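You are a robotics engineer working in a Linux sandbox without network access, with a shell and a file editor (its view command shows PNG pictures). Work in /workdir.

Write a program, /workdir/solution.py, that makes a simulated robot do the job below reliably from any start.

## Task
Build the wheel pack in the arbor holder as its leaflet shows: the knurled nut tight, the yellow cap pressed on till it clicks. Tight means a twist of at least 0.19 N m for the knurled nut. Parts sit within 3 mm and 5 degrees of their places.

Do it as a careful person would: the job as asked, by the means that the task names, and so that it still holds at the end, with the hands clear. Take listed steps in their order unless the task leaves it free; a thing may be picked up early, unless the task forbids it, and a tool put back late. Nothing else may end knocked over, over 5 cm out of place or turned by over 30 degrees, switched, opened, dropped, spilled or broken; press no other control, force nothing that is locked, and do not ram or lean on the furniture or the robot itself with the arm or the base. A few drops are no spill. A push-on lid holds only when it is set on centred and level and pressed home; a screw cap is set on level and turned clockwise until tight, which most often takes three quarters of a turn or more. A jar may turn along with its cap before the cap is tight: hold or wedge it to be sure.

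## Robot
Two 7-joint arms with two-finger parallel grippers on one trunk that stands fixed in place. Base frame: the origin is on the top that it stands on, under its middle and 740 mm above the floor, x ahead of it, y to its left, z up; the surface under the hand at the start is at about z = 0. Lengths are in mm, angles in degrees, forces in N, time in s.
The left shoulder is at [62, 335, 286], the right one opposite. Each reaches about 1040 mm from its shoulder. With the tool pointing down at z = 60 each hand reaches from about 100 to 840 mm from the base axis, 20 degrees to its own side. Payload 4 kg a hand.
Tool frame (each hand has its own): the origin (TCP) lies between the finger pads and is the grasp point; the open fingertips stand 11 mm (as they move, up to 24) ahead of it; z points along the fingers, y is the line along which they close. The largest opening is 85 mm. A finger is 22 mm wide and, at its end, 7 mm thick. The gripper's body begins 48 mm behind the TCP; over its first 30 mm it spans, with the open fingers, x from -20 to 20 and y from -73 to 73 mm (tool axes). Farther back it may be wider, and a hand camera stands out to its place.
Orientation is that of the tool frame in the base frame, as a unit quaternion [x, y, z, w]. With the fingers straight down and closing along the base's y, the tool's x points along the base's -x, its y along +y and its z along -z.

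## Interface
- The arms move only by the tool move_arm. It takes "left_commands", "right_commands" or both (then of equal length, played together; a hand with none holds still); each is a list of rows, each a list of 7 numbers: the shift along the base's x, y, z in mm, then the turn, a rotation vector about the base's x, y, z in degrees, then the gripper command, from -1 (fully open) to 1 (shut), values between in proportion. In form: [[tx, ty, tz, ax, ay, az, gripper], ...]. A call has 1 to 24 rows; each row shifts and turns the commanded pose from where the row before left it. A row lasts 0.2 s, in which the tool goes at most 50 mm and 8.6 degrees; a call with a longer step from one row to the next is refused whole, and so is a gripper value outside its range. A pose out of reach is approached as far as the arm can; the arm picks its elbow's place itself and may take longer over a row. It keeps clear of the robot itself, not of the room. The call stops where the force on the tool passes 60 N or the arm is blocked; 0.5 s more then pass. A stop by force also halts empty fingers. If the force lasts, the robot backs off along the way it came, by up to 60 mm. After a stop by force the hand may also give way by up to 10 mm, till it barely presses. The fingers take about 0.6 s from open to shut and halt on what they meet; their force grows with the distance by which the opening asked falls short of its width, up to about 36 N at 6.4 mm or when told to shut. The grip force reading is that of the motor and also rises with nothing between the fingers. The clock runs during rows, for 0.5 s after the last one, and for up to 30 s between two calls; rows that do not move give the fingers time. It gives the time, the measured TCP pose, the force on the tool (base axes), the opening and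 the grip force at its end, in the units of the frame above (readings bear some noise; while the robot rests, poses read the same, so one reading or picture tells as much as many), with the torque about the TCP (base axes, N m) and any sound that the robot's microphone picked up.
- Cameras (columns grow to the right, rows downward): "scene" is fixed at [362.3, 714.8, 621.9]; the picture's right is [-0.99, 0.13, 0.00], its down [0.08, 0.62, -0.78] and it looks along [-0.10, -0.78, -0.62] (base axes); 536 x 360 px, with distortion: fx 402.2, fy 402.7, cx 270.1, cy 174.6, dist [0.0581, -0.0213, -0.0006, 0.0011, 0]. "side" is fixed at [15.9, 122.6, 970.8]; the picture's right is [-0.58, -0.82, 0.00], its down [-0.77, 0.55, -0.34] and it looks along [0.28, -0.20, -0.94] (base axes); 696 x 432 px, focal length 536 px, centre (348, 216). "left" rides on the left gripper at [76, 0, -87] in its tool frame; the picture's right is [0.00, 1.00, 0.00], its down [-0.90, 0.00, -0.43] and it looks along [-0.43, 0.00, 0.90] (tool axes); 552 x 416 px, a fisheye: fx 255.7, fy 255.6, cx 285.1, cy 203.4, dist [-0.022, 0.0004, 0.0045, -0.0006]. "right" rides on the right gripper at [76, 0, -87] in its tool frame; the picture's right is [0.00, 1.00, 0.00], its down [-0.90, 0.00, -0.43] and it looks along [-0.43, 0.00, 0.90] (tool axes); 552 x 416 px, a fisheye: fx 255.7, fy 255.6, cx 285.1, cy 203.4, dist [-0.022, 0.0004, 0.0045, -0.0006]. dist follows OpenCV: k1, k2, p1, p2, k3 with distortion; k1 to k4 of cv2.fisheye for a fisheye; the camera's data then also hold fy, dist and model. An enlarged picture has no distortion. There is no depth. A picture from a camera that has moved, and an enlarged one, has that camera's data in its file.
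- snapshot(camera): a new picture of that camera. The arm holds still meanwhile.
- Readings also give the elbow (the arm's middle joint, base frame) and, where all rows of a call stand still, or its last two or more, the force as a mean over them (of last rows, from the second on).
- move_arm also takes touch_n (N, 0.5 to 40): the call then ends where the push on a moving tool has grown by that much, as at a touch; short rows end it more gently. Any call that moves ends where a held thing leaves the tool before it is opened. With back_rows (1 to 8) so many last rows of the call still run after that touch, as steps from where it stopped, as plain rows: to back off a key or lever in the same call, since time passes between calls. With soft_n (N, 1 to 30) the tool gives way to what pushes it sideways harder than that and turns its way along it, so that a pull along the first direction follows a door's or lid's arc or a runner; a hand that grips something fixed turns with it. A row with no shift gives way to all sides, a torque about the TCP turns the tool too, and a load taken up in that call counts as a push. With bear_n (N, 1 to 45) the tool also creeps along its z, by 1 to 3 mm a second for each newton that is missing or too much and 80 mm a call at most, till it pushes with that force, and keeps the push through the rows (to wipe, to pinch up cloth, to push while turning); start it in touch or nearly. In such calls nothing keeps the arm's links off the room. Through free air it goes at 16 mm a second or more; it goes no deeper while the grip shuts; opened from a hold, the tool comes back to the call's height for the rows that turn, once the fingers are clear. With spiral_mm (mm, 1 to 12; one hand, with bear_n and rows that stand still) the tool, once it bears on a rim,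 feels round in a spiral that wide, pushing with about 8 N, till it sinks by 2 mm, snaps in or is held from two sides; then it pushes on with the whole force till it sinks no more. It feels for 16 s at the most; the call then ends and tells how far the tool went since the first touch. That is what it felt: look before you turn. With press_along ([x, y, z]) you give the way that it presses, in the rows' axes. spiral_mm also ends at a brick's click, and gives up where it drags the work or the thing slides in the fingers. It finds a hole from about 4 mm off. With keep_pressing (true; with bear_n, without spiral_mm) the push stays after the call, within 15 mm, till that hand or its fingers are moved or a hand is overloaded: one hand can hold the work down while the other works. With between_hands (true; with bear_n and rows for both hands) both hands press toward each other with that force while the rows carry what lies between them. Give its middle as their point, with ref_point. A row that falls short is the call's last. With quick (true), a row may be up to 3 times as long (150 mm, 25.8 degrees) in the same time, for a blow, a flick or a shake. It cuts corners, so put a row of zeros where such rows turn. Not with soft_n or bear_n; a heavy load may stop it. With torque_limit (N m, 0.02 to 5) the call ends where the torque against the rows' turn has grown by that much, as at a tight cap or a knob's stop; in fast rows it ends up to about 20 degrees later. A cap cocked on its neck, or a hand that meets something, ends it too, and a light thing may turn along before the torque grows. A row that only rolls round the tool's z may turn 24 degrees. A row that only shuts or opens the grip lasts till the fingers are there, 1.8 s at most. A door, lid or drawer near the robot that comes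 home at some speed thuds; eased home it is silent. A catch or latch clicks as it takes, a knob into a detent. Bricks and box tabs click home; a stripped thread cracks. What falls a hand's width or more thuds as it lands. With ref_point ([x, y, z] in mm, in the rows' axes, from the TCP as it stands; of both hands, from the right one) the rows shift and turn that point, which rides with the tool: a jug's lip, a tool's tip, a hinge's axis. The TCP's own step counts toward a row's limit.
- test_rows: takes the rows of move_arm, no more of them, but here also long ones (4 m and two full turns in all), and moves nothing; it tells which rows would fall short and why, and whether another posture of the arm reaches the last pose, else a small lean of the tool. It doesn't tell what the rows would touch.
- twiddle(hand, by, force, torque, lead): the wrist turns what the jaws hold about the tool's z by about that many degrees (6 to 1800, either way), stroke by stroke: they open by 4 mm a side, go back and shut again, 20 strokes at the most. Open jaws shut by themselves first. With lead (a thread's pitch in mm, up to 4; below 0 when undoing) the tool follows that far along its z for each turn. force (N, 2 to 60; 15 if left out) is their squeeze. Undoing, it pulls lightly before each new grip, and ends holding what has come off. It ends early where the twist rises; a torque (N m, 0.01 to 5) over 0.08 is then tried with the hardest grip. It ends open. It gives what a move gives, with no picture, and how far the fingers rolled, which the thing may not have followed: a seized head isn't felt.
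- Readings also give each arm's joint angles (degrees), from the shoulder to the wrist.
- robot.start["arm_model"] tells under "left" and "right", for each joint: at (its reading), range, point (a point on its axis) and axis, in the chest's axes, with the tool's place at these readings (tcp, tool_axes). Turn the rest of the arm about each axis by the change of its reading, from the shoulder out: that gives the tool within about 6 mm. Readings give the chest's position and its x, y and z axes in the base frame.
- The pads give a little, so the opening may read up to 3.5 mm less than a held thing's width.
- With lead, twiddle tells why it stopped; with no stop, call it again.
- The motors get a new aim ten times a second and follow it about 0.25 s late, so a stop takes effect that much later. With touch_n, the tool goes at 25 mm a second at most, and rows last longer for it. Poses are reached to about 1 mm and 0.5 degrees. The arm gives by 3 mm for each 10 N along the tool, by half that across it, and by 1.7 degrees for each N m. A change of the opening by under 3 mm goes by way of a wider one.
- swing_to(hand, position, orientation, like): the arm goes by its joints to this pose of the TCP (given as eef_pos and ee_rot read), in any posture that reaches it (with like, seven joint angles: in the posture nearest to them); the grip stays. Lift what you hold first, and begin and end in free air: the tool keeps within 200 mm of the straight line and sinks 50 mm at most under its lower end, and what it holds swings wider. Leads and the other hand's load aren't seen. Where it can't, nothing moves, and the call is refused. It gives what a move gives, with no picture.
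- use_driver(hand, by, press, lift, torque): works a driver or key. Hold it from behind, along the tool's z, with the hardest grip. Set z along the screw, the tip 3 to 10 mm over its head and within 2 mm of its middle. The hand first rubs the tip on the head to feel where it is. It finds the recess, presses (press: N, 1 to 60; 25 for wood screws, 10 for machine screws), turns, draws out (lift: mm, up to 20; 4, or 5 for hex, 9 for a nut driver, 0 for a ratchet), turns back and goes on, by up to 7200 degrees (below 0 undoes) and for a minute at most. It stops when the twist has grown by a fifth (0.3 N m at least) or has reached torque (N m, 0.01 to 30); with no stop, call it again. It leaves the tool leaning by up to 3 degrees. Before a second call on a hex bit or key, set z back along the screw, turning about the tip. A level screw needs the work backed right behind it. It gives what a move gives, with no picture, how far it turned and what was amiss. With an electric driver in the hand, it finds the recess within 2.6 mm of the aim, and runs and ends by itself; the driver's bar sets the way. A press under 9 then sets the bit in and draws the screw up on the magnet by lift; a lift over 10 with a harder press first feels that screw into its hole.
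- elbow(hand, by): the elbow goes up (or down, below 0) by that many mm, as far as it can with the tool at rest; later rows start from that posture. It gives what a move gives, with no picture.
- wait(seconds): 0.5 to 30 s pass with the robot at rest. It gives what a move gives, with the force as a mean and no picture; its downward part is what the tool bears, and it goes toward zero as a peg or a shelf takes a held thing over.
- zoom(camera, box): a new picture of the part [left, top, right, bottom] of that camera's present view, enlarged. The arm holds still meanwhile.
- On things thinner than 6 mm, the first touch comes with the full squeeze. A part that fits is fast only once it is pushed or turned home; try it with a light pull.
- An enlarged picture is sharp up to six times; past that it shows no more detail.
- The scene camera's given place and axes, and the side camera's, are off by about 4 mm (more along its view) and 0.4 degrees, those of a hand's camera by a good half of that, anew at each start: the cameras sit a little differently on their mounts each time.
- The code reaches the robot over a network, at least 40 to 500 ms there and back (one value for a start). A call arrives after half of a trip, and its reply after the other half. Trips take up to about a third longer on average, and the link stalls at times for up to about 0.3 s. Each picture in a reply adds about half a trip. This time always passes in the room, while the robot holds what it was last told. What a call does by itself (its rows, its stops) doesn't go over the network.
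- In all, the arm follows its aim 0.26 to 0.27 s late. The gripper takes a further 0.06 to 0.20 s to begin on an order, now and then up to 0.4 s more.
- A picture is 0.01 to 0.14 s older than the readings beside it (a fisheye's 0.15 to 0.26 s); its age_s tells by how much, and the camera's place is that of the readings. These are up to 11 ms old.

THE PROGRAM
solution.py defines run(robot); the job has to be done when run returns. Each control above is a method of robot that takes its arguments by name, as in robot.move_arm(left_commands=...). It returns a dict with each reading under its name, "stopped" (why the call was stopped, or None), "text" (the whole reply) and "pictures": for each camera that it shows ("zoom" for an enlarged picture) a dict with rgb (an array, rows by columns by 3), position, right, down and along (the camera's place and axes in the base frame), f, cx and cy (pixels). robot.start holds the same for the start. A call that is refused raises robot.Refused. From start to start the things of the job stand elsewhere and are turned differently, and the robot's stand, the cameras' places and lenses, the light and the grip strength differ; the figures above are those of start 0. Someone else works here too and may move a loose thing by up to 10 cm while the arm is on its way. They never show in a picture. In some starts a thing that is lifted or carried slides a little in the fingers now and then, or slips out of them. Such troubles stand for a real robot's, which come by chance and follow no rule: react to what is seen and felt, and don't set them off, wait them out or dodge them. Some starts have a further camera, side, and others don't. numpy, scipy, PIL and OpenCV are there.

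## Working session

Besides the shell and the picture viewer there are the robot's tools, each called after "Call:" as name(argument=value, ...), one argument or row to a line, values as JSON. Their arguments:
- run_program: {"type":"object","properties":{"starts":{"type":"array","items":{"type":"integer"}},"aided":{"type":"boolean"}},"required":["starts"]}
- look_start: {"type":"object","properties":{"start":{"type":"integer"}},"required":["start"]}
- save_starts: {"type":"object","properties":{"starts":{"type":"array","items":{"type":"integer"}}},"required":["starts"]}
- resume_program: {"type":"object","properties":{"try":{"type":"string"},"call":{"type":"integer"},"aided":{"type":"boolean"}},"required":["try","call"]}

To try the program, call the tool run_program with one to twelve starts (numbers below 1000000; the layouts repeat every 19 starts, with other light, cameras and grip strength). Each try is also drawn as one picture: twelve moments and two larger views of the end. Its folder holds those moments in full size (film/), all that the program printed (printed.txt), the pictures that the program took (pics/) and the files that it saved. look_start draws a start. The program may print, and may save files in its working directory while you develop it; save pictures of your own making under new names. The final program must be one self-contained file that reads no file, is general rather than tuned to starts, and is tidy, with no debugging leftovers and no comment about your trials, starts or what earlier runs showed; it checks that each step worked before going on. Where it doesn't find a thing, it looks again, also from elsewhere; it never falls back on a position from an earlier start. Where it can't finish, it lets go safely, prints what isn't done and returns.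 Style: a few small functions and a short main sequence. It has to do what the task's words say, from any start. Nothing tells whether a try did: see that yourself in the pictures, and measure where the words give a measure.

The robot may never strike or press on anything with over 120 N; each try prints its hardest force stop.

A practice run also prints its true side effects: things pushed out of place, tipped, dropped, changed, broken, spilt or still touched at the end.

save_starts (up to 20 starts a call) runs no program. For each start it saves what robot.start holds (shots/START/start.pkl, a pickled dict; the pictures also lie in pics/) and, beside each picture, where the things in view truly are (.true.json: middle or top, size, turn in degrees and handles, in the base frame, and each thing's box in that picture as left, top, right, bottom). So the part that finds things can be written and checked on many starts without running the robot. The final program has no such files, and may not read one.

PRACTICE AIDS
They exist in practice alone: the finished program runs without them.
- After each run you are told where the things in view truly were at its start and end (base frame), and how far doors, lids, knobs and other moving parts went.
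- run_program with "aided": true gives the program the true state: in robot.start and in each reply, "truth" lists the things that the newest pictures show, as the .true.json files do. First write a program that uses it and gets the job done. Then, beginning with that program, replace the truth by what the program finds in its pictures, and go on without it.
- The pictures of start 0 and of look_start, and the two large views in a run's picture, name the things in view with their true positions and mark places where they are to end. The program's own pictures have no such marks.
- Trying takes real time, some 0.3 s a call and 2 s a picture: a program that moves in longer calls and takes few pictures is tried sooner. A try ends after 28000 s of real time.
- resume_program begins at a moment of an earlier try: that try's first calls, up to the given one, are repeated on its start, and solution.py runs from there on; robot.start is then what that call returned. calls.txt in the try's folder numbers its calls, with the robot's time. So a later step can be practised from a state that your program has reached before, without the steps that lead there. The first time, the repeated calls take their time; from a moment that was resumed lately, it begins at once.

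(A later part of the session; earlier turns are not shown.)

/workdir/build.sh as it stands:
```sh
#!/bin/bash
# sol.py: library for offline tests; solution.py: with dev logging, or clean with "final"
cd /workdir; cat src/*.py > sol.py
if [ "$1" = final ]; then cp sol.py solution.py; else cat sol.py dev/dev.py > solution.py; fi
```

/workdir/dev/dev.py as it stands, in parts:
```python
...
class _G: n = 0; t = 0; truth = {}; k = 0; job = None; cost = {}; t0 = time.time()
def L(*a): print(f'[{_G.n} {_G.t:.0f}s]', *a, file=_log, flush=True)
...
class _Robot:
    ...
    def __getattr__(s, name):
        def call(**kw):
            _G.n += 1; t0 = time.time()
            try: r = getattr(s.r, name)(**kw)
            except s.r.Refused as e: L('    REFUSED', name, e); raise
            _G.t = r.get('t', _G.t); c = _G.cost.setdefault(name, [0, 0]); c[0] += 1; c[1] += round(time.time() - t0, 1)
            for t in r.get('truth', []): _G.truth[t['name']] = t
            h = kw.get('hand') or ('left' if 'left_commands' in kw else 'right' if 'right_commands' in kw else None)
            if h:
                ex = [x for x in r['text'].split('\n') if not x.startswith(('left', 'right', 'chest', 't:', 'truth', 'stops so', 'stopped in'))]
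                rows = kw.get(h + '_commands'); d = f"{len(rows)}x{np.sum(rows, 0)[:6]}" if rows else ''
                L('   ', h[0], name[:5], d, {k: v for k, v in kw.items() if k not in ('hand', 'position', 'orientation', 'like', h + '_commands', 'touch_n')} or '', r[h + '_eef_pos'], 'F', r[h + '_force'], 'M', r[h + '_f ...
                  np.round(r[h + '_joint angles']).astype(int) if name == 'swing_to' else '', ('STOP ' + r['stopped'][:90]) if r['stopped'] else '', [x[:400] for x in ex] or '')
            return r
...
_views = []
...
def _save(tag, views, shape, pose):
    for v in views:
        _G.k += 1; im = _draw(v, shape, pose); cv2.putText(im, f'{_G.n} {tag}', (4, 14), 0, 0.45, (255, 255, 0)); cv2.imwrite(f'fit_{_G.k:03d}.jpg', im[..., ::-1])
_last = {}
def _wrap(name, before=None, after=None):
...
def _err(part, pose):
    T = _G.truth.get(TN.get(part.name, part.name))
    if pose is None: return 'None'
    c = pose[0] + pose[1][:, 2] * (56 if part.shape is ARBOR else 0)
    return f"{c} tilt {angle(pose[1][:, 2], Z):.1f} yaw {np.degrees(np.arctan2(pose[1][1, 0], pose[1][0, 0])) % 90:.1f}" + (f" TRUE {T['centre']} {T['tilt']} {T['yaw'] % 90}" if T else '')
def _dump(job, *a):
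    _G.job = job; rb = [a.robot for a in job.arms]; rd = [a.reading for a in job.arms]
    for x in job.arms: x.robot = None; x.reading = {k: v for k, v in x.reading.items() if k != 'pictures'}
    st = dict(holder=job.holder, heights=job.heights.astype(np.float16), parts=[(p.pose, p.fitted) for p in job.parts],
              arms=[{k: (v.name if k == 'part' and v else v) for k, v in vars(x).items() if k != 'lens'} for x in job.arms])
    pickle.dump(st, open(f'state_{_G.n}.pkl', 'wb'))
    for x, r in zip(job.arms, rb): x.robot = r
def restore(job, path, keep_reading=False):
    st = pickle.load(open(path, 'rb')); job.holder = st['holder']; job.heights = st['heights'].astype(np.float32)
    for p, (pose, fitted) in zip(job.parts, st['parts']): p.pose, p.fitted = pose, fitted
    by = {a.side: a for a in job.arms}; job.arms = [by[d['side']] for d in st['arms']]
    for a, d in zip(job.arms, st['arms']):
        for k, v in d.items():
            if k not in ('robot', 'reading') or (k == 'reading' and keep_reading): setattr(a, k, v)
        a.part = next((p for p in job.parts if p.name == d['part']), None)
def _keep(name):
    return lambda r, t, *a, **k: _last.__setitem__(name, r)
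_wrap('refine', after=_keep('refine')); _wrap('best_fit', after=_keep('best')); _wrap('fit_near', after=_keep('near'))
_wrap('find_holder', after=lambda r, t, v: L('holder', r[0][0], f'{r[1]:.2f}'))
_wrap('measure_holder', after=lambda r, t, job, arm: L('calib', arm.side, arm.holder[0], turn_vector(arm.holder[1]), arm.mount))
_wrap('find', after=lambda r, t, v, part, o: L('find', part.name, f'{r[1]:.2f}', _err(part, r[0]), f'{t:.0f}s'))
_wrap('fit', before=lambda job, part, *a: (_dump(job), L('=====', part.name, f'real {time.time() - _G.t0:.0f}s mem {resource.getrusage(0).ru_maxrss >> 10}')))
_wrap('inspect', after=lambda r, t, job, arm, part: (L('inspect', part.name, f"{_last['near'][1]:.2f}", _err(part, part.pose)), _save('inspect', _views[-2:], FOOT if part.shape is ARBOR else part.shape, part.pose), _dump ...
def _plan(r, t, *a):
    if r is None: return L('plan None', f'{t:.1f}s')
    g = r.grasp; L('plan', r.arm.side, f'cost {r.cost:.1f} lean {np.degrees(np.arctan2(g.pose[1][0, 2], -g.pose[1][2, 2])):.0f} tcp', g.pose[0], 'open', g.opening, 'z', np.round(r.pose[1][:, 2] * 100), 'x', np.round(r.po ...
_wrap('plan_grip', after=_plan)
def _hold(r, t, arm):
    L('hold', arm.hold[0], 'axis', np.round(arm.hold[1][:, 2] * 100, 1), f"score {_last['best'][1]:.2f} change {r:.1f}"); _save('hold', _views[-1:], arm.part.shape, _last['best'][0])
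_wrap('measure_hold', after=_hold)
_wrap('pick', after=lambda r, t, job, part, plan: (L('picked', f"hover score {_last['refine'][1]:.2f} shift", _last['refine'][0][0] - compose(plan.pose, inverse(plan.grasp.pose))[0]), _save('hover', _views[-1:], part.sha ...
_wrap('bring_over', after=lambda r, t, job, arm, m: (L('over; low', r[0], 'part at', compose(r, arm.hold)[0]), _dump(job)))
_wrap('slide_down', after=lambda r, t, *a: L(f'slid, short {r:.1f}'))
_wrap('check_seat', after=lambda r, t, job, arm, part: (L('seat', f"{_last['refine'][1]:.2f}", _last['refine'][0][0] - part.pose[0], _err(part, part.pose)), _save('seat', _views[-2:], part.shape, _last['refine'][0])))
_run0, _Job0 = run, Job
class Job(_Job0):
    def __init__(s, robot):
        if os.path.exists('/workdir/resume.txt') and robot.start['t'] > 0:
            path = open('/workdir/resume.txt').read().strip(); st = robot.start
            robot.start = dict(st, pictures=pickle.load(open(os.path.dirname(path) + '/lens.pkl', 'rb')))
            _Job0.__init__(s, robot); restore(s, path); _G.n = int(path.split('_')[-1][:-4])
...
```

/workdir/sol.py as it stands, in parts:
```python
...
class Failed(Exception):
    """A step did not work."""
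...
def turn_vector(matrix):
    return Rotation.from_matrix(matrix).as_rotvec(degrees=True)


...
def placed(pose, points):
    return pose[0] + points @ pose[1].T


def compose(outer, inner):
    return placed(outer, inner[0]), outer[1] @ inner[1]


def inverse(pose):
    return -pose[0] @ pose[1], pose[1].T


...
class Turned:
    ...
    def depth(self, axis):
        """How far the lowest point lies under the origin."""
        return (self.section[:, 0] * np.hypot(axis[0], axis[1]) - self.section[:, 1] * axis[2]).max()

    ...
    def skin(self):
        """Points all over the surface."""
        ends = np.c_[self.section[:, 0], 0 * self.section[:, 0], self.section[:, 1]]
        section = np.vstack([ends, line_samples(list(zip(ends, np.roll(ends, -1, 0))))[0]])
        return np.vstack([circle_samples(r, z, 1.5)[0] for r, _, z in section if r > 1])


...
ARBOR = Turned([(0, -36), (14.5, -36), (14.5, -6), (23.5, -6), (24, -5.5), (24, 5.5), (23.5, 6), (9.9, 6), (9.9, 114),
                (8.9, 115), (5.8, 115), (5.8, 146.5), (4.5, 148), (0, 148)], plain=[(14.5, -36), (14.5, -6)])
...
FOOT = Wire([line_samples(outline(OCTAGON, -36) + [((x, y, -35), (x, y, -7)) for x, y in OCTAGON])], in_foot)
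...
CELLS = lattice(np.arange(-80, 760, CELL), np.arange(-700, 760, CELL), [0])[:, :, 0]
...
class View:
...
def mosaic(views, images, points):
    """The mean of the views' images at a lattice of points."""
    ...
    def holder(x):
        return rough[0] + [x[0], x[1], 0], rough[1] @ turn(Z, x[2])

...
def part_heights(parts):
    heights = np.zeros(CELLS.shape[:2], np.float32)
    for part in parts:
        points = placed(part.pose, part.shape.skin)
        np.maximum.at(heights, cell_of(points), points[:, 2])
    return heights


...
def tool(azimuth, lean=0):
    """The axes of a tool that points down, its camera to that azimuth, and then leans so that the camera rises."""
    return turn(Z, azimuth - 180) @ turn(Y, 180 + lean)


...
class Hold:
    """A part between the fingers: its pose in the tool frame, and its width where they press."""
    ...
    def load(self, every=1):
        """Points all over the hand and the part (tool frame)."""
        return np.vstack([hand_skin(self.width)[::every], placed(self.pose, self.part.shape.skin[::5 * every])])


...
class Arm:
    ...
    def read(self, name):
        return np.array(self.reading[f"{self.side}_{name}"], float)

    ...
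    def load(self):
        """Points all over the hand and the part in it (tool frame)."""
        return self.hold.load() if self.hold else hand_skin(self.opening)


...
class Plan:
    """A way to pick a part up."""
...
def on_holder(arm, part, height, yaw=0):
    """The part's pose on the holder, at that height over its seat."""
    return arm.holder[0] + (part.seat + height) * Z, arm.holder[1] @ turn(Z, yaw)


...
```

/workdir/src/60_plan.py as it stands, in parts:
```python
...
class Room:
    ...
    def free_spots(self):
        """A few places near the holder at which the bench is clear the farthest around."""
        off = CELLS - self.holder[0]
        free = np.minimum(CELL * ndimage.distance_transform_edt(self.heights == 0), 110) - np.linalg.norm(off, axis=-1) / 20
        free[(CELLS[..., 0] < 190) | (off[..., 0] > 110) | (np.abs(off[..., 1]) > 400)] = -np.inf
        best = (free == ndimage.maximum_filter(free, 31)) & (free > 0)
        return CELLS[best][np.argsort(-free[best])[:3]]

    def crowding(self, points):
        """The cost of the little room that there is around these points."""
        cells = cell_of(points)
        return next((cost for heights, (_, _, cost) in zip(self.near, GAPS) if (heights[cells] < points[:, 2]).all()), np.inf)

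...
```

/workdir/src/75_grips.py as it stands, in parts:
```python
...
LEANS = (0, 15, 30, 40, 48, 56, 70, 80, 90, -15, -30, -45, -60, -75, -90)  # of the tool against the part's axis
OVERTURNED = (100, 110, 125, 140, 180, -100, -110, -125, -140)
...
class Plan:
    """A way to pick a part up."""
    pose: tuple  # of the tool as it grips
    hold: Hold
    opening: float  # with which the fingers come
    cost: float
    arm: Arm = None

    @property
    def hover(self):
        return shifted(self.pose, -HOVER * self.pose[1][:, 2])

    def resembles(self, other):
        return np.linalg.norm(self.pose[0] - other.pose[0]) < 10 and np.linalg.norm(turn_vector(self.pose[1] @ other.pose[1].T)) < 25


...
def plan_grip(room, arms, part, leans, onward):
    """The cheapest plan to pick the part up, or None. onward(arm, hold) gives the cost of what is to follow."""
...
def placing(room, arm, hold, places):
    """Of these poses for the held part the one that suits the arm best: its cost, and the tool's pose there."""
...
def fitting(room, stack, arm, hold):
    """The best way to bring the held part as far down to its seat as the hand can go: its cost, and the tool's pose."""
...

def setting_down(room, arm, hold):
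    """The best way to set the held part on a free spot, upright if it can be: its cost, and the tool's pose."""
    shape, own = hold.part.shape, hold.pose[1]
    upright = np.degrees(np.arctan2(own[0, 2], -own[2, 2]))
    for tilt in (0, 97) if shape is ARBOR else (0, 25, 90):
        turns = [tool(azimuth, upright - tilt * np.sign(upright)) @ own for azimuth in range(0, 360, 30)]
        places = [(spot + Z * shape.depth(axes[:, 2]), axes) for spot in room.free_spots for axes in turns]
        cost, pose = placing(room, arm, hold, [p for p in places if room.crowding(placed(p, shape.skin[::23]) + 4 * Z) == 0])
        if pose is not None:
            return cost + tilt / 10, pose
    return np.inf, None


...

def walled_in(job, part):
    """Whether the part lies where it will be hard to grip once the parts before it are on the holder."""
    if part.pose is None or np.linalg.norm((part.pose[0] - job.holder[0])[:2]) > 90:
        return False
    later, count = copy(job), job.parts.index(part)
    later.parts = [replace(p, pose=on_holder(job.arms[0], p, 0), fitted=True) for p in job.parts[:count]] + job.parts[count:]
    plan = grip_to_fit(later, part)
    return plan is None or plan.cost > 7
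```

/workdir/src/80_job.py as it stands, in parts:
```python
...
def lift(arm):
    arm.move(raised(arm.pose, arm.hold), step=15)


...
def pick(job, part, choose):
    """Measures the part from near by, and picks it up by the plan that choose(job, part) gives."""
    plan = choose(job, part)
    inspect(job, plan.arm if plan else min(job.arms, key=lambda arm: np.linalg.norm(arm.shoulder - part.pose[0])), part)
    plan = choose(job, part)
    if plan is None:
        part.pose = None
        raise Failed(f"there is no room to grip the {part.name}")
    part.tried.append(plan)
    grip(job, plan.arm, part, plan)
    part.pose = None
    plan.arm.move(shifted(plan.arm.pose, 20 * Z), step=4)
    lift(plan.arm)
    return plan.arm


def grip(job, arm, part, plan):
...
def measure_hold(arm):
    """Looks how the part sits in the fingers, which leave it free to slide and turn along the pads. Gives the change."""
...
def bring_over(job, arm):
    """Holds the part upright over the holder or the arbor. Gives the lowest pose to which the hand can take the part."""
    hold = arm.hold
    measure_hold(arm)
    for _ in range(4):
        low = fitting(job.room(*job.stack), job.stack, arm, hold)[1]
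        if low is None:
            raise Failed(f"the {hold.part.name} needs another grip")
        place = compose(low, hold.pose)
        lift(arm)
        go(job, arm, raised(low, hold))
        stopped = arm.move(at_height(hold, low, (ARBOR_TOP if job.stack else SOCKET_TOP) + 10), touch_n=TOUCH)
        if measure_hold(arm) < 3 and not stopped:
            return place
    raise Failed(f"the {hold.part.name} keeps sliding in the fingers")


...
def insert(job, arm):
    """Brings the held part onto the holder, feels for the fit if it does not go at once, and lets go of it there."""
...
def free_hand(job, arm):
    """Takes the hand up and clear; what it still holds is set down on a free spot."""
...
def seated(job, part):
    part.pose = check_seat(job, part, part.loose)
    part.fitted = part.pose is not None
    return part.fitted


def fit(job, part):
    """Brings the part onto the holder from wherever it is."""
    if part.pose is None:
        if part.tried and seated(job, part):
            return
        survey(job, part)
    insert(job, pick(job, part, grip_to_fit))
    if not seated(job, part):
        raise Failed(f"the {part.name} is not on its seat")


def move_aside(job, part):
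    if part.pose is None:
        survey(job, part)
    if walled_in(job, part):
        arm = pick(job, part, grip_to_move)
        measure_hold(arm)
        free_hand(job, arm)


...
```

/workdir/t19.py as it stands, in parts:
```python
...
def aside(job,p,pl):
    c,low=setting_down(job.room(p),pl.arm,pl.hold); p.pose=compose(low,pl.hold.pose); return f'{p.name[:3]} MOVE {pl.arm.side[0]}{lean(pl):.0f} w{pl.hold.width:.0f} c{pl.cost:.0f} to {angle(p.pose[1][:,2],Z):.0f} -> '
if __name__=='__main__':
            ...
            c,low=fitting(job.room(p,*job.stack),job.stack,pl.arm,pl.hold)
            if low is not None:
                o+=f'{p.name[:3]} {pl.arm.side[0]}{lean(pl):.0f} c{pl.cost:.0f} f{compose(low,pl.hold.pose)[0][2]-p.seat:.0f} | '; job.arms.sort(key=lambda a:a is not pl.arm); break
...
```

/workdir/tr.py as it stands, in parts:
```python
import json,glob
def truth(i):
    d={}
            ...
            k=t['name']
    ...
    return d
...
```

```bash
cd /workdir; python3 - <<'EOF'
def sub(path, old, new):
    s=open(path).read(); assert s.count(old)==1,(path,old,s.count(old)); open(path,'w').write(s.replace(old,new))
p='src/75_grips.py'
s=open(p).read(); a=s.index('def setting_down'); b=s.index('def walled_in')
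s=s[:a]+'''def handy(arm, place):
    """Whether the arm can come at a part in this pose from its upper end."""
    axis = place[1][:, 2]
    return axis[2] > 0.5 or (axis[0] < 0.1 and 350 < np.linalg.norm(place[0] + 200 * axis + 240 * Z - arm.shoulder) < 600)


def setting_down(room, arm, hold):
    """The best way to set the held part on a free spot, upright if it can be: its cost, and the tool's pose."""
    shape, own = hold.part.shape, hold.pose[1]
    upright = np.degrees(np.arctan2(own[0, 2], -own[2, 2]))
    for tilt, drop in ((0, 0), (97, 0)) if shape is ARBOR else ((0, 0), (25, 0), (90, 0), (90, 4)):
        turns = [tool(azimuth, upright - tilt * np.sign(upright)) @ own for azimuth in range(0, 360, 30)]
        places = [(spot + Z * (shape.depth(axes[:, 2]) + drop), axes) for spot in room.free_spots for axes in turns]
        cost, pose = placing(room, arm, hold, [place for place in places
                                               if handy(arm, place) and room.crowding(placed(place, shape.skin[::23]) + 4 * Z) == 0])
        if pose is not None:
            return cost + tilt / 30, pose
    return np.inf, None


def grip_to_move(job, part):
    """A plan by which the part can be set down in a better place or position."""
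    room = job.room(part)
    return plan_grip(room, job.arms, part, LEANS if part.reversible else LEANS + OVERTURNED,
                     lambda arm, hold: setting_down(room, arm, hold)[0])


def grip_to_fit(job, part):
    """A plan that leads straight to the holder, unless it is much easier to set the part down first."""
    beside = job.room(part, *job.stack)
    direct = plan_grip(job.room(part), job.arms, part, LEANS, lambda arm, hold: fitting(beside, job.stack, arm, hold)[0])
    detour = None if direct and direct.cost < 12 else grip_to_move(job, part)
    if detour and (not direct or detour.cost + 4 * (1 + len(part.tried)) < direct.cost):
        return detour
    return direct and replace(direct, direct=True)


'''+s[b:]; open(p,'w').write(s)
sub(p,'''    arm: Arm = None
''','''    arm: Arm = None
    direct: bool = False  # whether it leads straight to the holder
''')
sub(p,'return plan is None or plan.cost > 7','return not (plan and plan.direct and plan.cost < 7)')
p='src/60_plan.py'
sub(p,'np.argsort(-free[best])[:3]','np.argsort(-free[best])[:5]')
sub(p,'(np.abs(off[..., 1]) > 400)] = -np.inf','(np.abs(off[..., 1]) > 380) | (np.linalg.norm(off, axis=-1) < 110)] = -np.inf')
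p='src/80_job.py'
sub(p,'''    lift(plan.arm)
    return plan.arm
''','''    lift(plan.arm)
    measure_hold(plan.arm)
    return plan
''')
sub(p,'''    hold = arm.hold
    measure_hold(arm)
    for _ in range(4):''','''    hold = arm.hold
    for _ in range(4):''')
sub(p,'''    insert(job, pick(job, part, grip_to_fit))
    if not seated(job, part):''','''    plan = pick(job, part, grip_to_fit)
    if not plan.direct:
        raise Failed(f"the {part.name} needs another grip")
    insert(job, plan.arm)
    if not seated(job, part):''')
sub(p,'''        arm = pick(job, part, grip_to_move)
        measure_hold(arm)
        free_hand(job, arm)
''','''        free_hand(job, pick(job, part, grip_to_move).arm)
''')
s=open('t19.py').read().replace('if low is not None:','if pl.direct:').replace("f'{p.name[:3]} MOVE","f'{p.name[:3]} MOVE"); open('t19.py','w').write(s)
EOF
./build.sh;  (OMP_NUM_THREADS=1 timeout 470 python3 t19.py 19 21 25 26 > /tmp/a.txt 2>&1 &  OMP_NUM_THREADS=1 timeout 470 python3 t19.py 30 32 33 34 35 > /tmp/b.txt 2>&1; wait); cat /tmp/a.txt /tmp/b.txt
```

```text
 0 arb MOVE r90 w20 c6 to 97 -> arb r-90 c11 f0 | blu r-45 c4 f4 | wid l40 c3 f12 | bla l-30 c2 f4 | nar l-0 c1 f28 | red r40 c3 f4 | cup l-0 c1 f0 | bra r-0 c2 f16 | knu r-0 c0 f10 | yel l-0 c2 f1 |  32s max 10s
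 2 arb l15 c1 f0 | blu l-45 c5 f4 | wid l40 c2 f8 | bla l-0 c2 f36 | nar l-0 c1 f28 | red r-0 c1 f12 | cup r-0 c0 f0 | bra r-15 c2 f16 | knu r-0 c1 f10 | yel MOVE r140 w19 c10 to 90 -> yel r90 c3 f1 |  26s max 5s
 6 arb MOVE r100 w48 c11 to 97 -> arb l-75 c6 f-0 | blu l40 c3 f8 | wid l40 c2 f8 | bla l-0 c2 f36 | nar l15 c2 f28 | red r30 c6 f0 | cup r-0 c0 f0 | bra r-0 c1 f16 | knu l-0 c2 f10 | yel l15 c3 f1 |  49s max 15s
 7 arb l70 c18 f0 | blu r-0 c7 f68 | wid l40 c3 f8 | bla r30 c2 f4 | nar l-0 c2 f28 | red r-0 c1 f16 | cup l-0 c1 f0 | bra l-0 c0 f16 | knu r-15 c5 f10 | yel l-0 c2 f1 |  43s max 14s
11 yel MOVE l-0 w19 c6 to 0 -> arb l70 c6 f-0 | blu l48 c4 f8 | wid l40 c2 f8 | bla l15 c2 f36 | nar l-0 c1 f28 | red l-0 c0 f12 | cup l15 c1 f0 | bra r15 c1 f12 | knu l-0 c2 f10 | yel l-0 c1 f1 |  31s max 3s
13 arb MOVE l-110 w20 c9 to 97 -> arb l-75 c3 f0 | blu l30 c4 f32 | wid l40 c2 f8 | bla l-0 c2 f36 | nar l-0 c1 f28 | red r-0 c2 f16 | cup r-0 c1 f0 | bra r-0 c2 f16 | knu r-0 c0 f10 | yel MOVE r90 w19 c6 to 90 -> yel r-90 c4 f1 |  43s max 14s
14 yel MOVE l-0 w19 c5 to 0 -> arb l-0 c0 f0 | blu l40 c2 f12 | wid l40 c2 f8 | bla l-15 c3 f36 | nar l-0 c1 f28 | red l-0 c0 f16 | cup l15 c1 f0 | bra l-0 c0 f16 | knu l-0 c0 f10 | yel l-0 c1 f1 |  32s max 3s
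15 red MOVE l-0 w32 c8 to 0 -> yel MOVE l15 w19 c4 to 0 -> arb l-0 c0 f0 | blu l48 c2 f4 | wid l40 c2 f8 | bla l30 c2 f0 | nar l-0 c1 f28 | red l-0 c0 f12 | cup l-0 c1 f0 | bra l40 c2 f16 | knu r-0 c1 f10 | yel r-0 c1 f1 |  40s max 2s
16 knu MOVE l-0 w34 c4 to 0 -> arb r-0 c1 f0 | blu r-0 c4 f72 | wid l40 c3 f8 | bla l56 c3 f12 | nar l-0 c1 f28 | red r-15 c5 f12 | cup r-0 c1 f0 | bra l-0 c1 f16 | knu l-0 c0 f10 | yel r-0 c2 f1 |  40s max 4s
```

```bash
cd /workdir; python3 - <<'EOF'
s=open('dev/dev.py').read()
a=s.index('def _dump'); b=s.index('_run0, _Job0')
s=s[:a]+'''def _dump(job, *a):
    _G.job = job
    def armstate(x):
        d = {k: v for k, v in vars(x).items() if k not in ('lens', 'robot')}
        d['reading'] = {k: v for k, v in x.reading.items() if k != 'pictures'}
        d['hold'] = x.hold and (x.hold.part.name, x.hold.pose, x.hold.width); return d
    st = dict(holder=job.holder, heights=job.heights.astype(np.float16), parts=[(p.pose, p.fitted, p.loose, [t.pose for t in p.tried]) for p in job.parts], arms=[armstate(x) for x in job.arms])
    pickle.dump(st, open(f'state_{_G.n}.pkl', 'wb'))
def restore(job, path, keep_reading=False):
    st = pickle.load(open(path, 'rb')); job.holder = st['holder']; job.heights = st['heights'].astype(np.float32)
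    for p, (pose, fitted, loose, tried) in zip(job.parts, st['parts']): p.pose, p.fitted, p.loose, p.tried = pose, fitted, loose, [Plan(t, None, 0, 0) for t in tried]
    by = {a.side: a for a in job.arms}; job.arms = [by[d['side']] for d in st['arms']]
    for a, d in zip(job.arms, st['arms']):
        for k, v in d.items():
            if k != 'reading' or keep_reading: setattr(a, k, v)
        if a.hold: a.hold = Hold(next(p for p in job.parts if p.name == a.hold[0]), *a.hold[1:])
def _keep(name):
    return lambda r, t, *a, **k: _last.__setitem__(name, r)
def _mem(): return f'real {time.time() - _G.t0:.0f}s mem {resource.getrusage(0).ru_maxrss >> 10}'
_wrap('refine', after=_keep('refine')); _wrap('best_fit', after=_keep('best')); _wrap('fit_near', after=_keep('near')); _wrap('rated', after=_keep('rated'))
_wrap('find_holder', after=lambda r, t, v: L('holder', r[0][0], f'{r[1]:.2f}'))
_wrap('measure_holder', after=lambda r, t, job, arm: L('calib', arm.side, arm.holder[0], turn_vector(arm.holder[1]), arm.mount))
_wrap('find', after=lambda r, t, v, part, o: L('find', part.name, f'{r[1]:.2f}', _err(part, r[0]), f'{t:.0f}s'))
def _map(r, t, vs, holder, parts):
    m = np.dstack([mosaic(vs, [v.rgb[..., k] for v in vs], CELLS + 12 * Z) for k in range(3)]); H = np.maximum(r, part_heights(parts))
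    cm = cv2.applyColorMap(np.uint8(np.clip(np.sqrt(H / 150), 0, 1) * 255), cv2.COLORMAP_TURBO)[..., ::-1]
    cv2.imwrite(f'map_{_G.n}.jpg', np.vstack([np.uint8(np.clip(x, 0, 255))[40:380][::-1, ::-1] for x in (1.3 * m, .5 * m + .6 * cm * (H > 0)[..., None])])[..., ::-1])
_wrap('bench_heights', after=_map)
for _n in ('fit', 'tighten', 'press'):
    _wrap(_n, before=lambda job, part, n=_n: (_dump(job), L('=====', n, part.name, _mem())))
_wrap('inspect', after=lambda r, t, job, arm, part: (L('inspect', part.name, f"{_last['near'][1]:.2f}", _err(part, part.pose)), _save('inspect', _views[-2:], FOOT if part.shape is ARBOR else part.shape, part.pose), _dump(job)))
def _plan(r, t, *a):
    if r is None: return L('plan None', f'{t:.1f}s')
    h = r.hold.pose; L('plan', r.hold.part.name, r.arm.side, f'cost {r.cost:.1f} lean {np.degrees(np.arctan2(h[1][0, 2], -h[1][2, 2])):.0f} tcp', inverse(h)[0], 'open', r.opening, 'z', np.round(r.pose[1][:, 2] * 100), 'x', np.round(r.pose[1][:, 0] * 100), f'{t:.1f}s')
_wrap('plan_grip', after=_plan)
def _hold(r, t, arm):
    h = arm.hold; L('hold', h.pose[0], 'axis', np.round(h.pose[1][:, 2] * 100, 1), f"score {_last['best'][1]:.2f} change {r:.1f}", _err(h.part, compose(arm.pose, h.pose))); _save('hold', _views[-1:], h.part.shape, compose(arm.pose, h.pose))
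_wrap('measure_hold', after=_hold)
_wrap('grip', after=lambda r, t, job, arm, part, plan: (L('gripped', f"hover score {_last['refine'][1]:.2f} shift", _last['refine'][0][0] - part.pose[0]), _save('hover', _views[-1:], part.shape, _last['refine'][0])))
_wrap('pick', after=lambda r, t, job, *a: _dump(job))
_wrap('bring_over', after=lambda r, t, job, arm: (L('over; place', r[0]), _dump(job)))
_wrap('slide_down', after=lambda r, t, arm, level, f: L(f'slid, short {arm.pose[0][2] - level:.1f}'))
_wrap('free_hand', before=lambda job, arm: L('free_hand', arm.hold and arm.hold.part.name))
_wrap('check_seat', after=lambda r, t, job, part, h: (L('seat', r is not None, f"{_last['best'][1]:.2f} {_last['rated'][1]:.2f}", _last['best'][0][0] - on_holder(job.arms[0], part, h)[0], _err(part, _last['best'][0])), _save('seat', _views[-2:], part.shape, _last['best'][0])))
for _n in ('insert', 'move_aside', 'survey', 'locate_holder'): _wrap(_n)
'''+s[b:]
s=s.replace("h = kw.get('hand') or","if name == 'wait' and 'heard' in r['text']: L('    wait', [x for x in r['text'].split('\\n') if 'heard' in x])\n            h = kw.get('hand') or")
open('dev/dev.py','w').write(s)
EOF
cat > lg.sh <<'EOF'
#!/bin/bash
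# short log of a run: lg.sh prefix [width]
d=$(ls -d /workdir/runs/${1:-}* | tail -1); echo $d; grep -a -v '^\[[0-9]* [0-9]*s\]     [lr] ' $d/log.txt | cut -c1-${2:-200}
EOF
cat > ev.sh <<'EOF'
#!/bin/bash
# notable events of runs: ev.sh prefix
for d in /workdir/runs/$1*; do echo "#### $d"; grep -a 'FAILED\|REFUSED\|left the tool\|spiral\|heard\|seat False\|plan None\|change [1-9][0-9.]*[0-9] \|60 N\|blocked' $d/log.txt | grep -av 'change 1\.[0-4]' | grep -av '\] \(fit\|insert\|pick\|move_aside\) FAILED' | sed 's/the commanded pose is.*\(\[.*\)$/\1/' | cut -c1-${2:-230}; done
EOF
chmod +x *.sh; ./build.sh; python3 -c "
import os; os.chdir('/tmp'); import sys; sys.path.insert(0,'/workdir'); import solution"
```

```text
(no output)
```

Call:
run_program(
  starts=[19,21,25,32],
  aided=true,
)

```text
start 19: the program ran to its end; ended at 4772 s after 2384 calls; force stops 0; side effects: none; picture: runs/018_start19/film.png
truly, at the start (base frame, mm): wheel arbor middle [287.0, 215.0, 23.0], turned 0.0 degrees; blue spacer middle [214.0, 163.0, 15.0], turned -7.0 degrees; wide grinding wheel middle [204.0, -175.0, 30.0], turned -93.0 degrees; black spacer middle [166.0, 47.0, 12.0], turned 24.0 degrees; narrow grinding wheel middle [287.0, -109.0, 28.0], turned -93.0 degrees; red spacer middle [244.0, 339.0, 16.0], turned -75.0 degrees; cup grinding wheel middle [364.0, -177.0, 38.0], turned -93.0 degrees; brass bush middle [148.0, 200.0, 14.0], turned 144.0 degrees; knurled nut middle [417.0, 78.0, 8.0], turned -128.0 degrees; thread cap middle [225.0, -254.0, 9.0], turned -115.0 degrees; wheel carton middle [624.0, 218.0, 440.0], turned -86.0 degrees; wheel pack leaflet middle [579.0, 40.0, 133.0], turned -90.0 degrees; wheel carton middle [628.0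, 85.0, 440.0], turned -94.0 degrees; spacer board middle [336.0, 245.0, 13.0], turned -92.0 degrees; wheel carton middle [632.0, 350.0, 440.0], turned -90.0 degrees; long hose middle [390.0, 415.0, 51.0], turned -90.0 degrees
truly, at the end (base frame, mm): wheel arbor middle [315.0, 40.0, 114.0], turned 178.0 degrees; blue spacer middle [315.0, 40.0, 72.0], turned 178.0 degrees; wide grinding wheel middle [315.0, 40.0, 85.0], turned 130.0 degrees; black spacer middle [315.0, 40.0, 103.0], turned 57.0 degrees; narrow grinding wheel middle [315.0, 40.0, 119.0], turned -63.0 degrees; red spacer middle [315.0, 40.0, 132.0], turned 148.0 degrees; cup grinding wheel middle [315.0, 40.0, 155.0], turned -9.0 degrees; brass bush middle [315.0, 40.0, 161.0], turned -102.0 degrees; knurled nut middle [315.0, 40.0, 184.0], turned -53.0 degrees; thread cap middle [473.0, -18.0, 9.0], turned -3.0 degrees
The knurled nut was not found.
The knurled nut was not found.
The knurled nut was not found.
The knurled nut was not found.
The black spacer has moved.
The black spacer is no longer where it was.
The brass bush needs another grip.
The knurled nut is no longer where it was.
The knurled nut is no longer where it was.
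The yellow cap keeps sliding in the fingers.
Swing_to was refused: it found no way there; nothing moved.
The yellow cap is not on its seat.
There is no room to grip the yellow cap.
There is no room to grip the yellow cap.
There is no room to grip the yellow cap.
There is no room to grip the yellow cap.
There is no room to grip the yellow cap.
There is no room to grip the yellow cap.
There is no room to grip the yellow cap.
Not done: yellow cap
calls 2384 sim 4772s real 5252s mem 775

start 21: the program ran to its end; ended at 2749 s after 1456 calls; force stops 0; side effects: none; picture: runs/018_start21/film.png
truly, at the start (base frame, mm): wheel arbor middle [309.0, 239.0, 104.0], turned -69.0 degrees; blue spacer middle [204.0, 28.0, 8.0], turned 46.0 degrees; wide grinding wheel middle [305.0, -305.0, 30.0], turned -68.0 degrees; black spacer middle [458.0, 72.0, 12.0], turned 2.0 degrees; narrow grinding wheel middle [353.0, -210.0, 28.0], turned -68.0 degrees; red spacer middle [242.0, 113.0, 21.0], turned -25.0 degrees; cup grinding wheel middle [452.0, -241.0, 38.0], turned -68.0 degrees; brass bush middle [454.0, -24.0, 14.0], turned -48.0 degrees; knurled nut middle [212.0, 225.0, 20.0], turned 81.0 degrees; thread cap middle [364.0, -116.0, 9.0], turned 173.0 degrees; wheel carton middle [674.0, 168.0, 440.0], turned -86.0 degrees; wheel carton middle [678.0, 35.0, 440.0], turned -94.0 degrees; wheel carton middle [682.0, 300.0, 440.0], turned -90.0 degrees; wheel pack leaflet middle [629.0, -10.0, 133.0], turned -90.0 degrees; wheel board middle [366.0, -243.0, 15.0], turned -68.0 degrees; long hose middle [440.0, 365.0, 51.0], turned -90.0 degrees
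truly, at the end (base frame, mm): 
The arbor keeps sliding in the fingers.
The left arm was stopped on its way (stopped (left hand): the held thing left the tool; the commanded pose is now the measured one).
The arbor was not found.
The arbor was not found.
The arbor was not found.
The arbor was not found.
The arbor was not found.
The arbor was not found.
The arbor was not found.
The arbor was not found.
Not done: arbor, blue spacer, wide wheel, black spacer, narrow wheel, red spacer, cup wheel, brass bush, knurled nut, yellow cap
calls 1456 sim 2748s real 2885s mem 778

start 25: the program ran to its end; ended at 1940 s after 817 calls; force stops 0; side effects: none; picture: runs/018_start25/film.png
truly, at the start (base frame, mm): wheel arbor middle [352.0, 288.0, 23.0], turned 0.0 degrees; blue spacer middle [238.0, 79.0, 14.0], turned 134.0 degrees; wide grinding wheel middle [290.0, -335.0, 30.0], turned -90.0 degrees; black spacer middle [473.0, -115.0, 12.0], turned -9.0 degrees; narrow grinding wheel middle [370.0, -265.0, 28.0], turned -90.0 degrees; red spacer middle [353.0, -181.0, 9.0], turned -126.0 degrees; cup grinding wheel middle [450.0, -330.0, 38.0], turned -90.0 degrees; brass bush middle [199.0, -3.0, 14.0], turned 140.0 degrees; knurled nut middle [241.0, -119.0, 8.0], turned -63.0 degrees; thread cap middle [296.0, -401.0, 9.0], turned 124.0 degrees; wheel carton middle [674.0, 68.0, 440.0], turned -86.0 degrees; wheel carton middle [678.0, -65.0, 440.0], turned -94.0 degrees; wheel board middle [370.0, -300.0, 15.0], turned -90.0 degrees; wheel carton middle [682.0, 200.0, 440.0], turned -90.0 degrees; wheel pack leaflet middle [629.0, -110.0, 133.0], turned -90.0 degrees; spacer board middle [376.0, 86.0, 13.0], turned -91.0 degrees
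truly, at the end (base frame, mm): wheel arbor middle [365.0, -110.0, 114.0], turned 178.0 degrees; blue spacer middle [365.0, -110.0, 72.0], turned -151.0 degrees; wide grinding wheel middle [365.0, -110.0, 85.0], turned 73.0 degrees; black spacer middle [365.0, -110.0, 103.0], turned -50.0 degrees; narrow grinding wheel middle [365.0, -110.0, 119.0], turned -76.0 degrees; red spacer middle [365.0, -110.0, 132.0], turned -76.0 degrees; cup grinding wheel middle [365.0, -110.0, 155.0], turned -62.0 degrees; brass bush middle [365.0, -110.0, 161.0], turned 121.0 degrees; knurled nut middle [365.0, -110.0, 184.0], turned -60.0 degrees; thread cap middle [365.0, -110.0, 204.0], turned 104.0 degrees
The arbor needs another grip.
The arbor is no longer where it was.
The black spacer has moved.
The black spacer is no longer where it was.
The yellow cap has moved.
The yellow cap needs another grip.
The wheel pack is built.
calls 817 sim 1940s real 2076s mem 569

start 32: the program ran to its end; ended at 1398 s after 660 calls; force stops 0; side effects: wp arbor is still touched; picture: runs/018_start32/film.png
truly, at the start (base frame, mm): wheel arbor middle [545.0, 250.0, 17.0], turned 94.0 degrees; blue spacer middle [202.0, 5.0, 8.0], turned -170.0 degrees; wide grinding wheel middle [240.0, -252.0, 30.0], turned -100.0 degrees; black spacer middle [228.0, -78.0, 12.0], turned 48.0 degrees; narrow grinding wheel middle [332.0, -198.0, 28.0], turned -100.0 degrees; red spacer middle [176.0, 256.0, 21.0], turned -63.0 degrees; cup grinding wheel middle [398.0, -276.0, 38.0], turned -100.0 degrees; brass bush middle [305.0, 62.0, 19.0], turned -103.0 degrees; knurled nut middle [401.0, 55.0, 8.0], turned 12.0 degrees; thread cap middle [169.0, -111.0, 11.0],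 turned 93.0 degrees; wheel carton middle [628.0, 35.0, 440.0], turned -94.0 degrees; wheel carton middle [624.0, 167.0, 440.0], turned -86.0 degrees; wheel pack leaflet middle [581.0, -21.0, 133.0], turned -90.0 degrees; wheel carton middle [632.0, 300.0, 440.0], turned -90.0 degrees; wheel board middle [325.0, -232.0, 15.0], turned -100.0 degrees; spacer board middle [291.0, 207.0, 13.0], turned -97.0 degrees
truly, at the end (base frame, mm): wheel arbor middle [554.0, 216.0, 171.0], turned 67.0 degrees; blue spacer middle [202.0, 5.0, 8.0], turned -170.0 degrees; wide grinding wheel middle [240.0, -252.0, 30.0], turned -100.0 degrees; black spacer middle [228.0, -78.0, 12.0], turned 48.0 degrees; narrow grinding wheel middle [332.0, -198.0, 28.0], turned -100.0 degrees; red spacer middle [176.0, 256.0, 21.0], turned -63.0 degrees; cup grinding wheel middle [398.0, -276.0, 38.0], turned -100.0 degrees; brass bush middle [305.0, 62.0, 19.0], turned -103.0 degrees; knurled nut middle [401.0, 55.0, 8.0], turned 12.0 degrees; thread cap middle [169.0, -111.0, 11.0], turned 93.0 degrees; long hose middle [390.0, 365.0, 51.0], turned -90.0 degrees; wheel carton middle [624.0, 167.0, 440.0], turned -86.0 degrees; wheel pack leaflet middle [581.0, -22.0, 133.0], turned -90.0 degrees; longest hose middle [390.0, 425.0, 60.0], turned -90.0 degrees; wheel carton middle [632.0, 300.0, 440.0], turned -90.0 degrees; medium hose middle [330.0, 365.0, 42.0], turned -90.0 degrees
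The knurled nut was not found.
The knurled nut was not found.
The knurled nut was not found.
The arbor slipped out.
The arbor needs another grip.
Not done: arbor, blue spacer, wide wheel, black spacer, narrow wheel, red spacer, cup wheel, brass bush, knurled nut, yellow cap
calls 660 sim 1398s real 1495s mem 775
```

```bash
cd /workdir
./lg.sh 018_start21 230 | grep -av 'find ' | head -40; grep -a -B12 -A6 'left the tool' runs/018_start21/log.txt | cut -c1-230 | head -60
```

```text
/workdir/runs/018_start21
[13 34s] holder [365.9  -9.5  -0. ] 0.69
[22 62s] calib left [365.9  -8.9   0. ] [0.  0.  0.1] [-0.6  0.1 -0.4 -0.  -0.   0.1]
[32 92s] calib right [365.1  -9.6   0. ] [ 0.   0.  -0.1] [ 0.6  1.1 -2.3 -0.  -0.   0.2]
[89 168s] ===== fit arbor real 217s mem 547
[89 168s] plan arbor left cost 0.8 lean 15 tcp [ -2.    3.5 114.9] open 31.8 z [-23. -12. -97.] x [-85. -46.  25.] 2.9s
[96 210s] inspect arbor 0.56 [309.9 240.5 103.6] tilt 0.1 yaw 22.3 TRUE [309.0, 239.0, 104.0] 0 21.0
[96 210s] plan arbor left cost 0.8 lean 15 tcp [ -4.   -0.  114.9] open 31.8 z [-10.  24. -97.] x [-37.  89.  26.] 2.0s
[106 239s] gripped hover score 0.65 shift [-0.7 -0.2  0. ]
[110 245s] hold [-27.7   0.8 114.8] axis [ 27.   -0.1 -96.3] score 0.62 change 4.0 [311.  241.3 238.6] tilt 0.3 yaw 22.4 TRUE [310.0, 240.0, 240.0] 0 18.0
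[116 264s] hold [-22.4  -0.  130.5] axis [ 12.1  -0.  -99.3] score 0.51 change 19.0 [365.4  -9.7 140.1] tilt 8.6 yaw 89.6 TRUE [365.0, -14.0, 156.0] 8 85.0
[122 284s] hold [-19.9  -0.  138.9] axis [ 19.8   0.3 -98. ] score 0.43 change 9.7 [366.9   0.8 146.2] tilt 4.4 yaw 0.1 TRUE [367.0, 0.0, 170.0] 0 85.0
[128 304s] hold [-19.3  -0.2 132.1] axis [  9.1   0.  -99.6] score 0.41 change 9.0 [366.2  -1.7 160.9] tilt 6.3 yaw 0.1 TRUE [366.0, -6.0, 178.0] 4 85.0
[134 323s] hold [-15.3  -0.  121. ] axis [ 12.8  -0.  -99.2] score 0.48 change 12.7 [366.6  -2.6 165.6] tilt 1.9 yaw 0.2 TRUE [367.0, -2.0, 170.0] 1 85.0
[134 323s] bring_over FAILED the arbor keeps sliding in the fingers
[134 323s] insert FAILED the arbor keeps sliding in the fingers
[134 323s] fit FAILED the arbor keeps sliding in the fingers
[134 323s] free_hand arbor
[142 348s] ===== fit arbor real 387s mem 547
[142 348s] plan arbor left cost 0.0 lean -0 tcp [  0.   -0.  115.4] open 31.8 z [   0.   -0. -100.] x [ 87. -50.   0.] 1.7s
[150 371s] inspect arbor 0.56 [217.3 -97.9  91.7] tilt 0.1 yaw 23.1 TRUE [217.0, -99.0, 92.0] 0 24.0
[150 371s] plan arbor left cost 0.0 lean -0 tcp [  0.    0.  115.4] open 31.8 z [   0.    0. -100.] x [92. 39.  0.] 1.7s
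[160 392s] gripped hover score 0.61 shift [0.1 0.5 0. ]
[164 398s] hold [ -0.3  -1.  118.9] axis [  -2.    -0.2 -100. ] score 0.50 change 4.8 [216.  -97.5 237.4] tilt 1.2 yaw 23.1 TRUE [217.0, -98.0, 239.0] 0 28.0
[169 408s] hold [  0.2  -1.2 117.6] axis [  -0.7   -0.  -100. ] score 0.62 change 2.1 [366.6  -7.8 155. ] tilt 0.8 yaw 0.0 TRUE [366.0, -9.0, 156.0] 1 5.0
[169 408s] over; place [365.9  -8.9  58. ]
[173 414s] slid, short 27.1
[176 434s] slid, short 27.5
[179 442s] bring_over FAILED the left arm was stopped on its way (stopped (left hand): the held thing left the tool; the commanded pose is now the measured one)
[179 442s] insert FAILED the left arm was stopped on its way (stopped (left hand): the held thing left the tool; the commanded pose is now the measured one)
[179 442s] fit FAILED the left arm was stopped on its way (stopped (left hand): the held thing left the tool; the commanded pose is now the measured one)
[179 442s] free_hand arbor
[182 446s] ===== fit arbor real 475s mem 547
[190 468s] seat False 0.03 0.03 [ 1.2 -0.2 -1.7] [367.1  -9.1 112.3] tilt 0.0 yaw 0.1 TRUE [365.0, -10.0, 242.0] 0 10.0
[339 731s] survey FAILED the arbor was not found
[339 731s] fit FAILED the arbor was not found
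[339 731s] free_hand None
[340 733s] ===== fit arbor real 758s mem 767
[348 752s] seat False 0.03 0.03 [0.7 0.1 1.3] [366.5  -8.8 115.3] tilt 0.0 yaw 0.1 TRUE [365.0, -10.0, 242.0] 0 10.0
[498 1015s] survey FAILED the arbor was not found
[169 408s] over; place [365.9  -8.9  58. ]
[170 410s]     l move_ 2x[-1.5 -0.9 -7.  -0.1 -0.7  0. ]  [366.7, -10.1, 209.8] F [-0.4, 0.1, -6.6] M [-0.01, -0.01, 0.01] w 19.7   
[171 411s]     l move_ 4x[  0.   0. -12.   0.   0.   0.]  [367.2, -10.3, 202.7] F [0.1, 0.0, -5.3] M [0.02, -0.08, -0.02] w 19.7  STOP stopped in row 4 (left hand): the force on the tool changed by as much as was asked; the c 
[172 413s]     l move_ 4x[  0.   0. -12.   0.   0.   0.]  [367.3, -10.3, 202.7] F [-0.1, 0.7, -5.8] M [0.05, -0.03, -0.03] w 19.7  STOP stopped in row 3 (left hand): the force on the tool changed by as much as was asked; the c 
[173 414s]     l move_ 4x[  0.   0. -12.   0.   0.   0.]  [367.4, -10.3, 202.7] F [0.7, -0.2, -5.2] M [-0.02, -0.02, -0.03] w 19.7  STOP stopped in row 3 (left hand): the force on the tool changed by as much as was asked; the c 
[173 414s] slid, short 27.1
[174 431s]     l move_ 1x[0. 0. 0. 0. 0. 0.] {'bear_n': 8, 'spiral_mm': 4, 'press_along': [0, 0, -1]} [365.3, -10.3, 203.2] F [-0.1, 1.8, 3.5] M [0.13, -0.05, -0.02] w 19.3   ['the left tool went since the first touch: [-1.8, 0.2,
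[175 433s]     l move_ 4x[  0.   0. -12.   0.   0.   0.]  [364.9, -10.1, 203.1] F [0.3, 0.7, -3.6] M [-0.02, -0.01, -0.03] w 19.3  STOP stopped in row 3 (left hand): the force on the tool changed by as much as was asked; the c 
[176 434s]     l move_ 4x[  0.   0. -12.   0.   0.   0.]  [365.3, -10.0, 203.1] F [0.1, 0.3, -5.8] M [-0.02, -0.1, 0.01] w 19.3  STOP stopped in row 3 (left hand): the force on the tool changed by as much as was asked; the c 
[176 434s] slid, short 27.5
[177 436s]     l move_ 7x[  0.    0.  100.5   0.    0.    0. ]  [365.7, -10.1, 303.8] F [1.0, 0.1, -6.8] M [-0.01, -0.02, 0.0] w 19.3   
[178 437s]     l move_ 1x[0. 0. 0. 0. 0. 0.]  [365.8, -10.2, 303.3] F [-0.2, -0.5, -6.2] M [-0.02, -0.01, -0.01] w 19.3   
[179 442s]     l swing   [364.7, -9.5, 303.6] F [0.4, -0.5, 0.2] M [-0.01, -0.02, -0.01] w 0.2 [46 21 -3 81  2 78 39] STOP stopped (left hand): the held thing left the tool; the commanded pose is now the measured  ['heard: thud', 
[179 442s] bring_over FAILED the left arm was stopped on its way (stopped (left hand): the held thing left the tool; the commanded pose is now the measured one)
[179 442s] insert FAILED the left arm was stopped on its way (stopped (left hand): the held thing left the tool; the commanded pose is now the measured one)
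[179 442s] fit FAILED the left arm was stopped on its way (stopped (left hand): the held thing left the tool; the commanded pose is now the measured one)
[179 442s] free_hand arbor
[180 444s]     l move_ 1x[0. 0. 0. 0. 0. 0.]  [364.8, -9.5, 303.5] F [-0.3, -0.1, 0.2] M [0.0, -0.01, 0.03] w 0.2   
[181 445s]     l move_ 3x[0. 0. 0. 0. 0. 0.]  [364.8, -9.5, 303.5] F [0.3, 0.4, -0.5] M [0.03, -0.01, 0.04] w 31.9   
[182 446s]     l move_ 1x[0. 0. 0. 0. 0. 0.]  [364.8, -9.5, 303.6] F [-0.3, -0.7, -0.1] M [0.04, -0.01, 0.0] w 31.9   
[182 446s] ===== fit arbor real 475s mem 547
[183 448s]     l move_ 3x[0. 0. 0. 0. 0. 0.]  [364.8, -9.5, 303.5] F [0.1, 0.0, 0.3] M [0.0, -0.01, 0.0] w 85.0   
```

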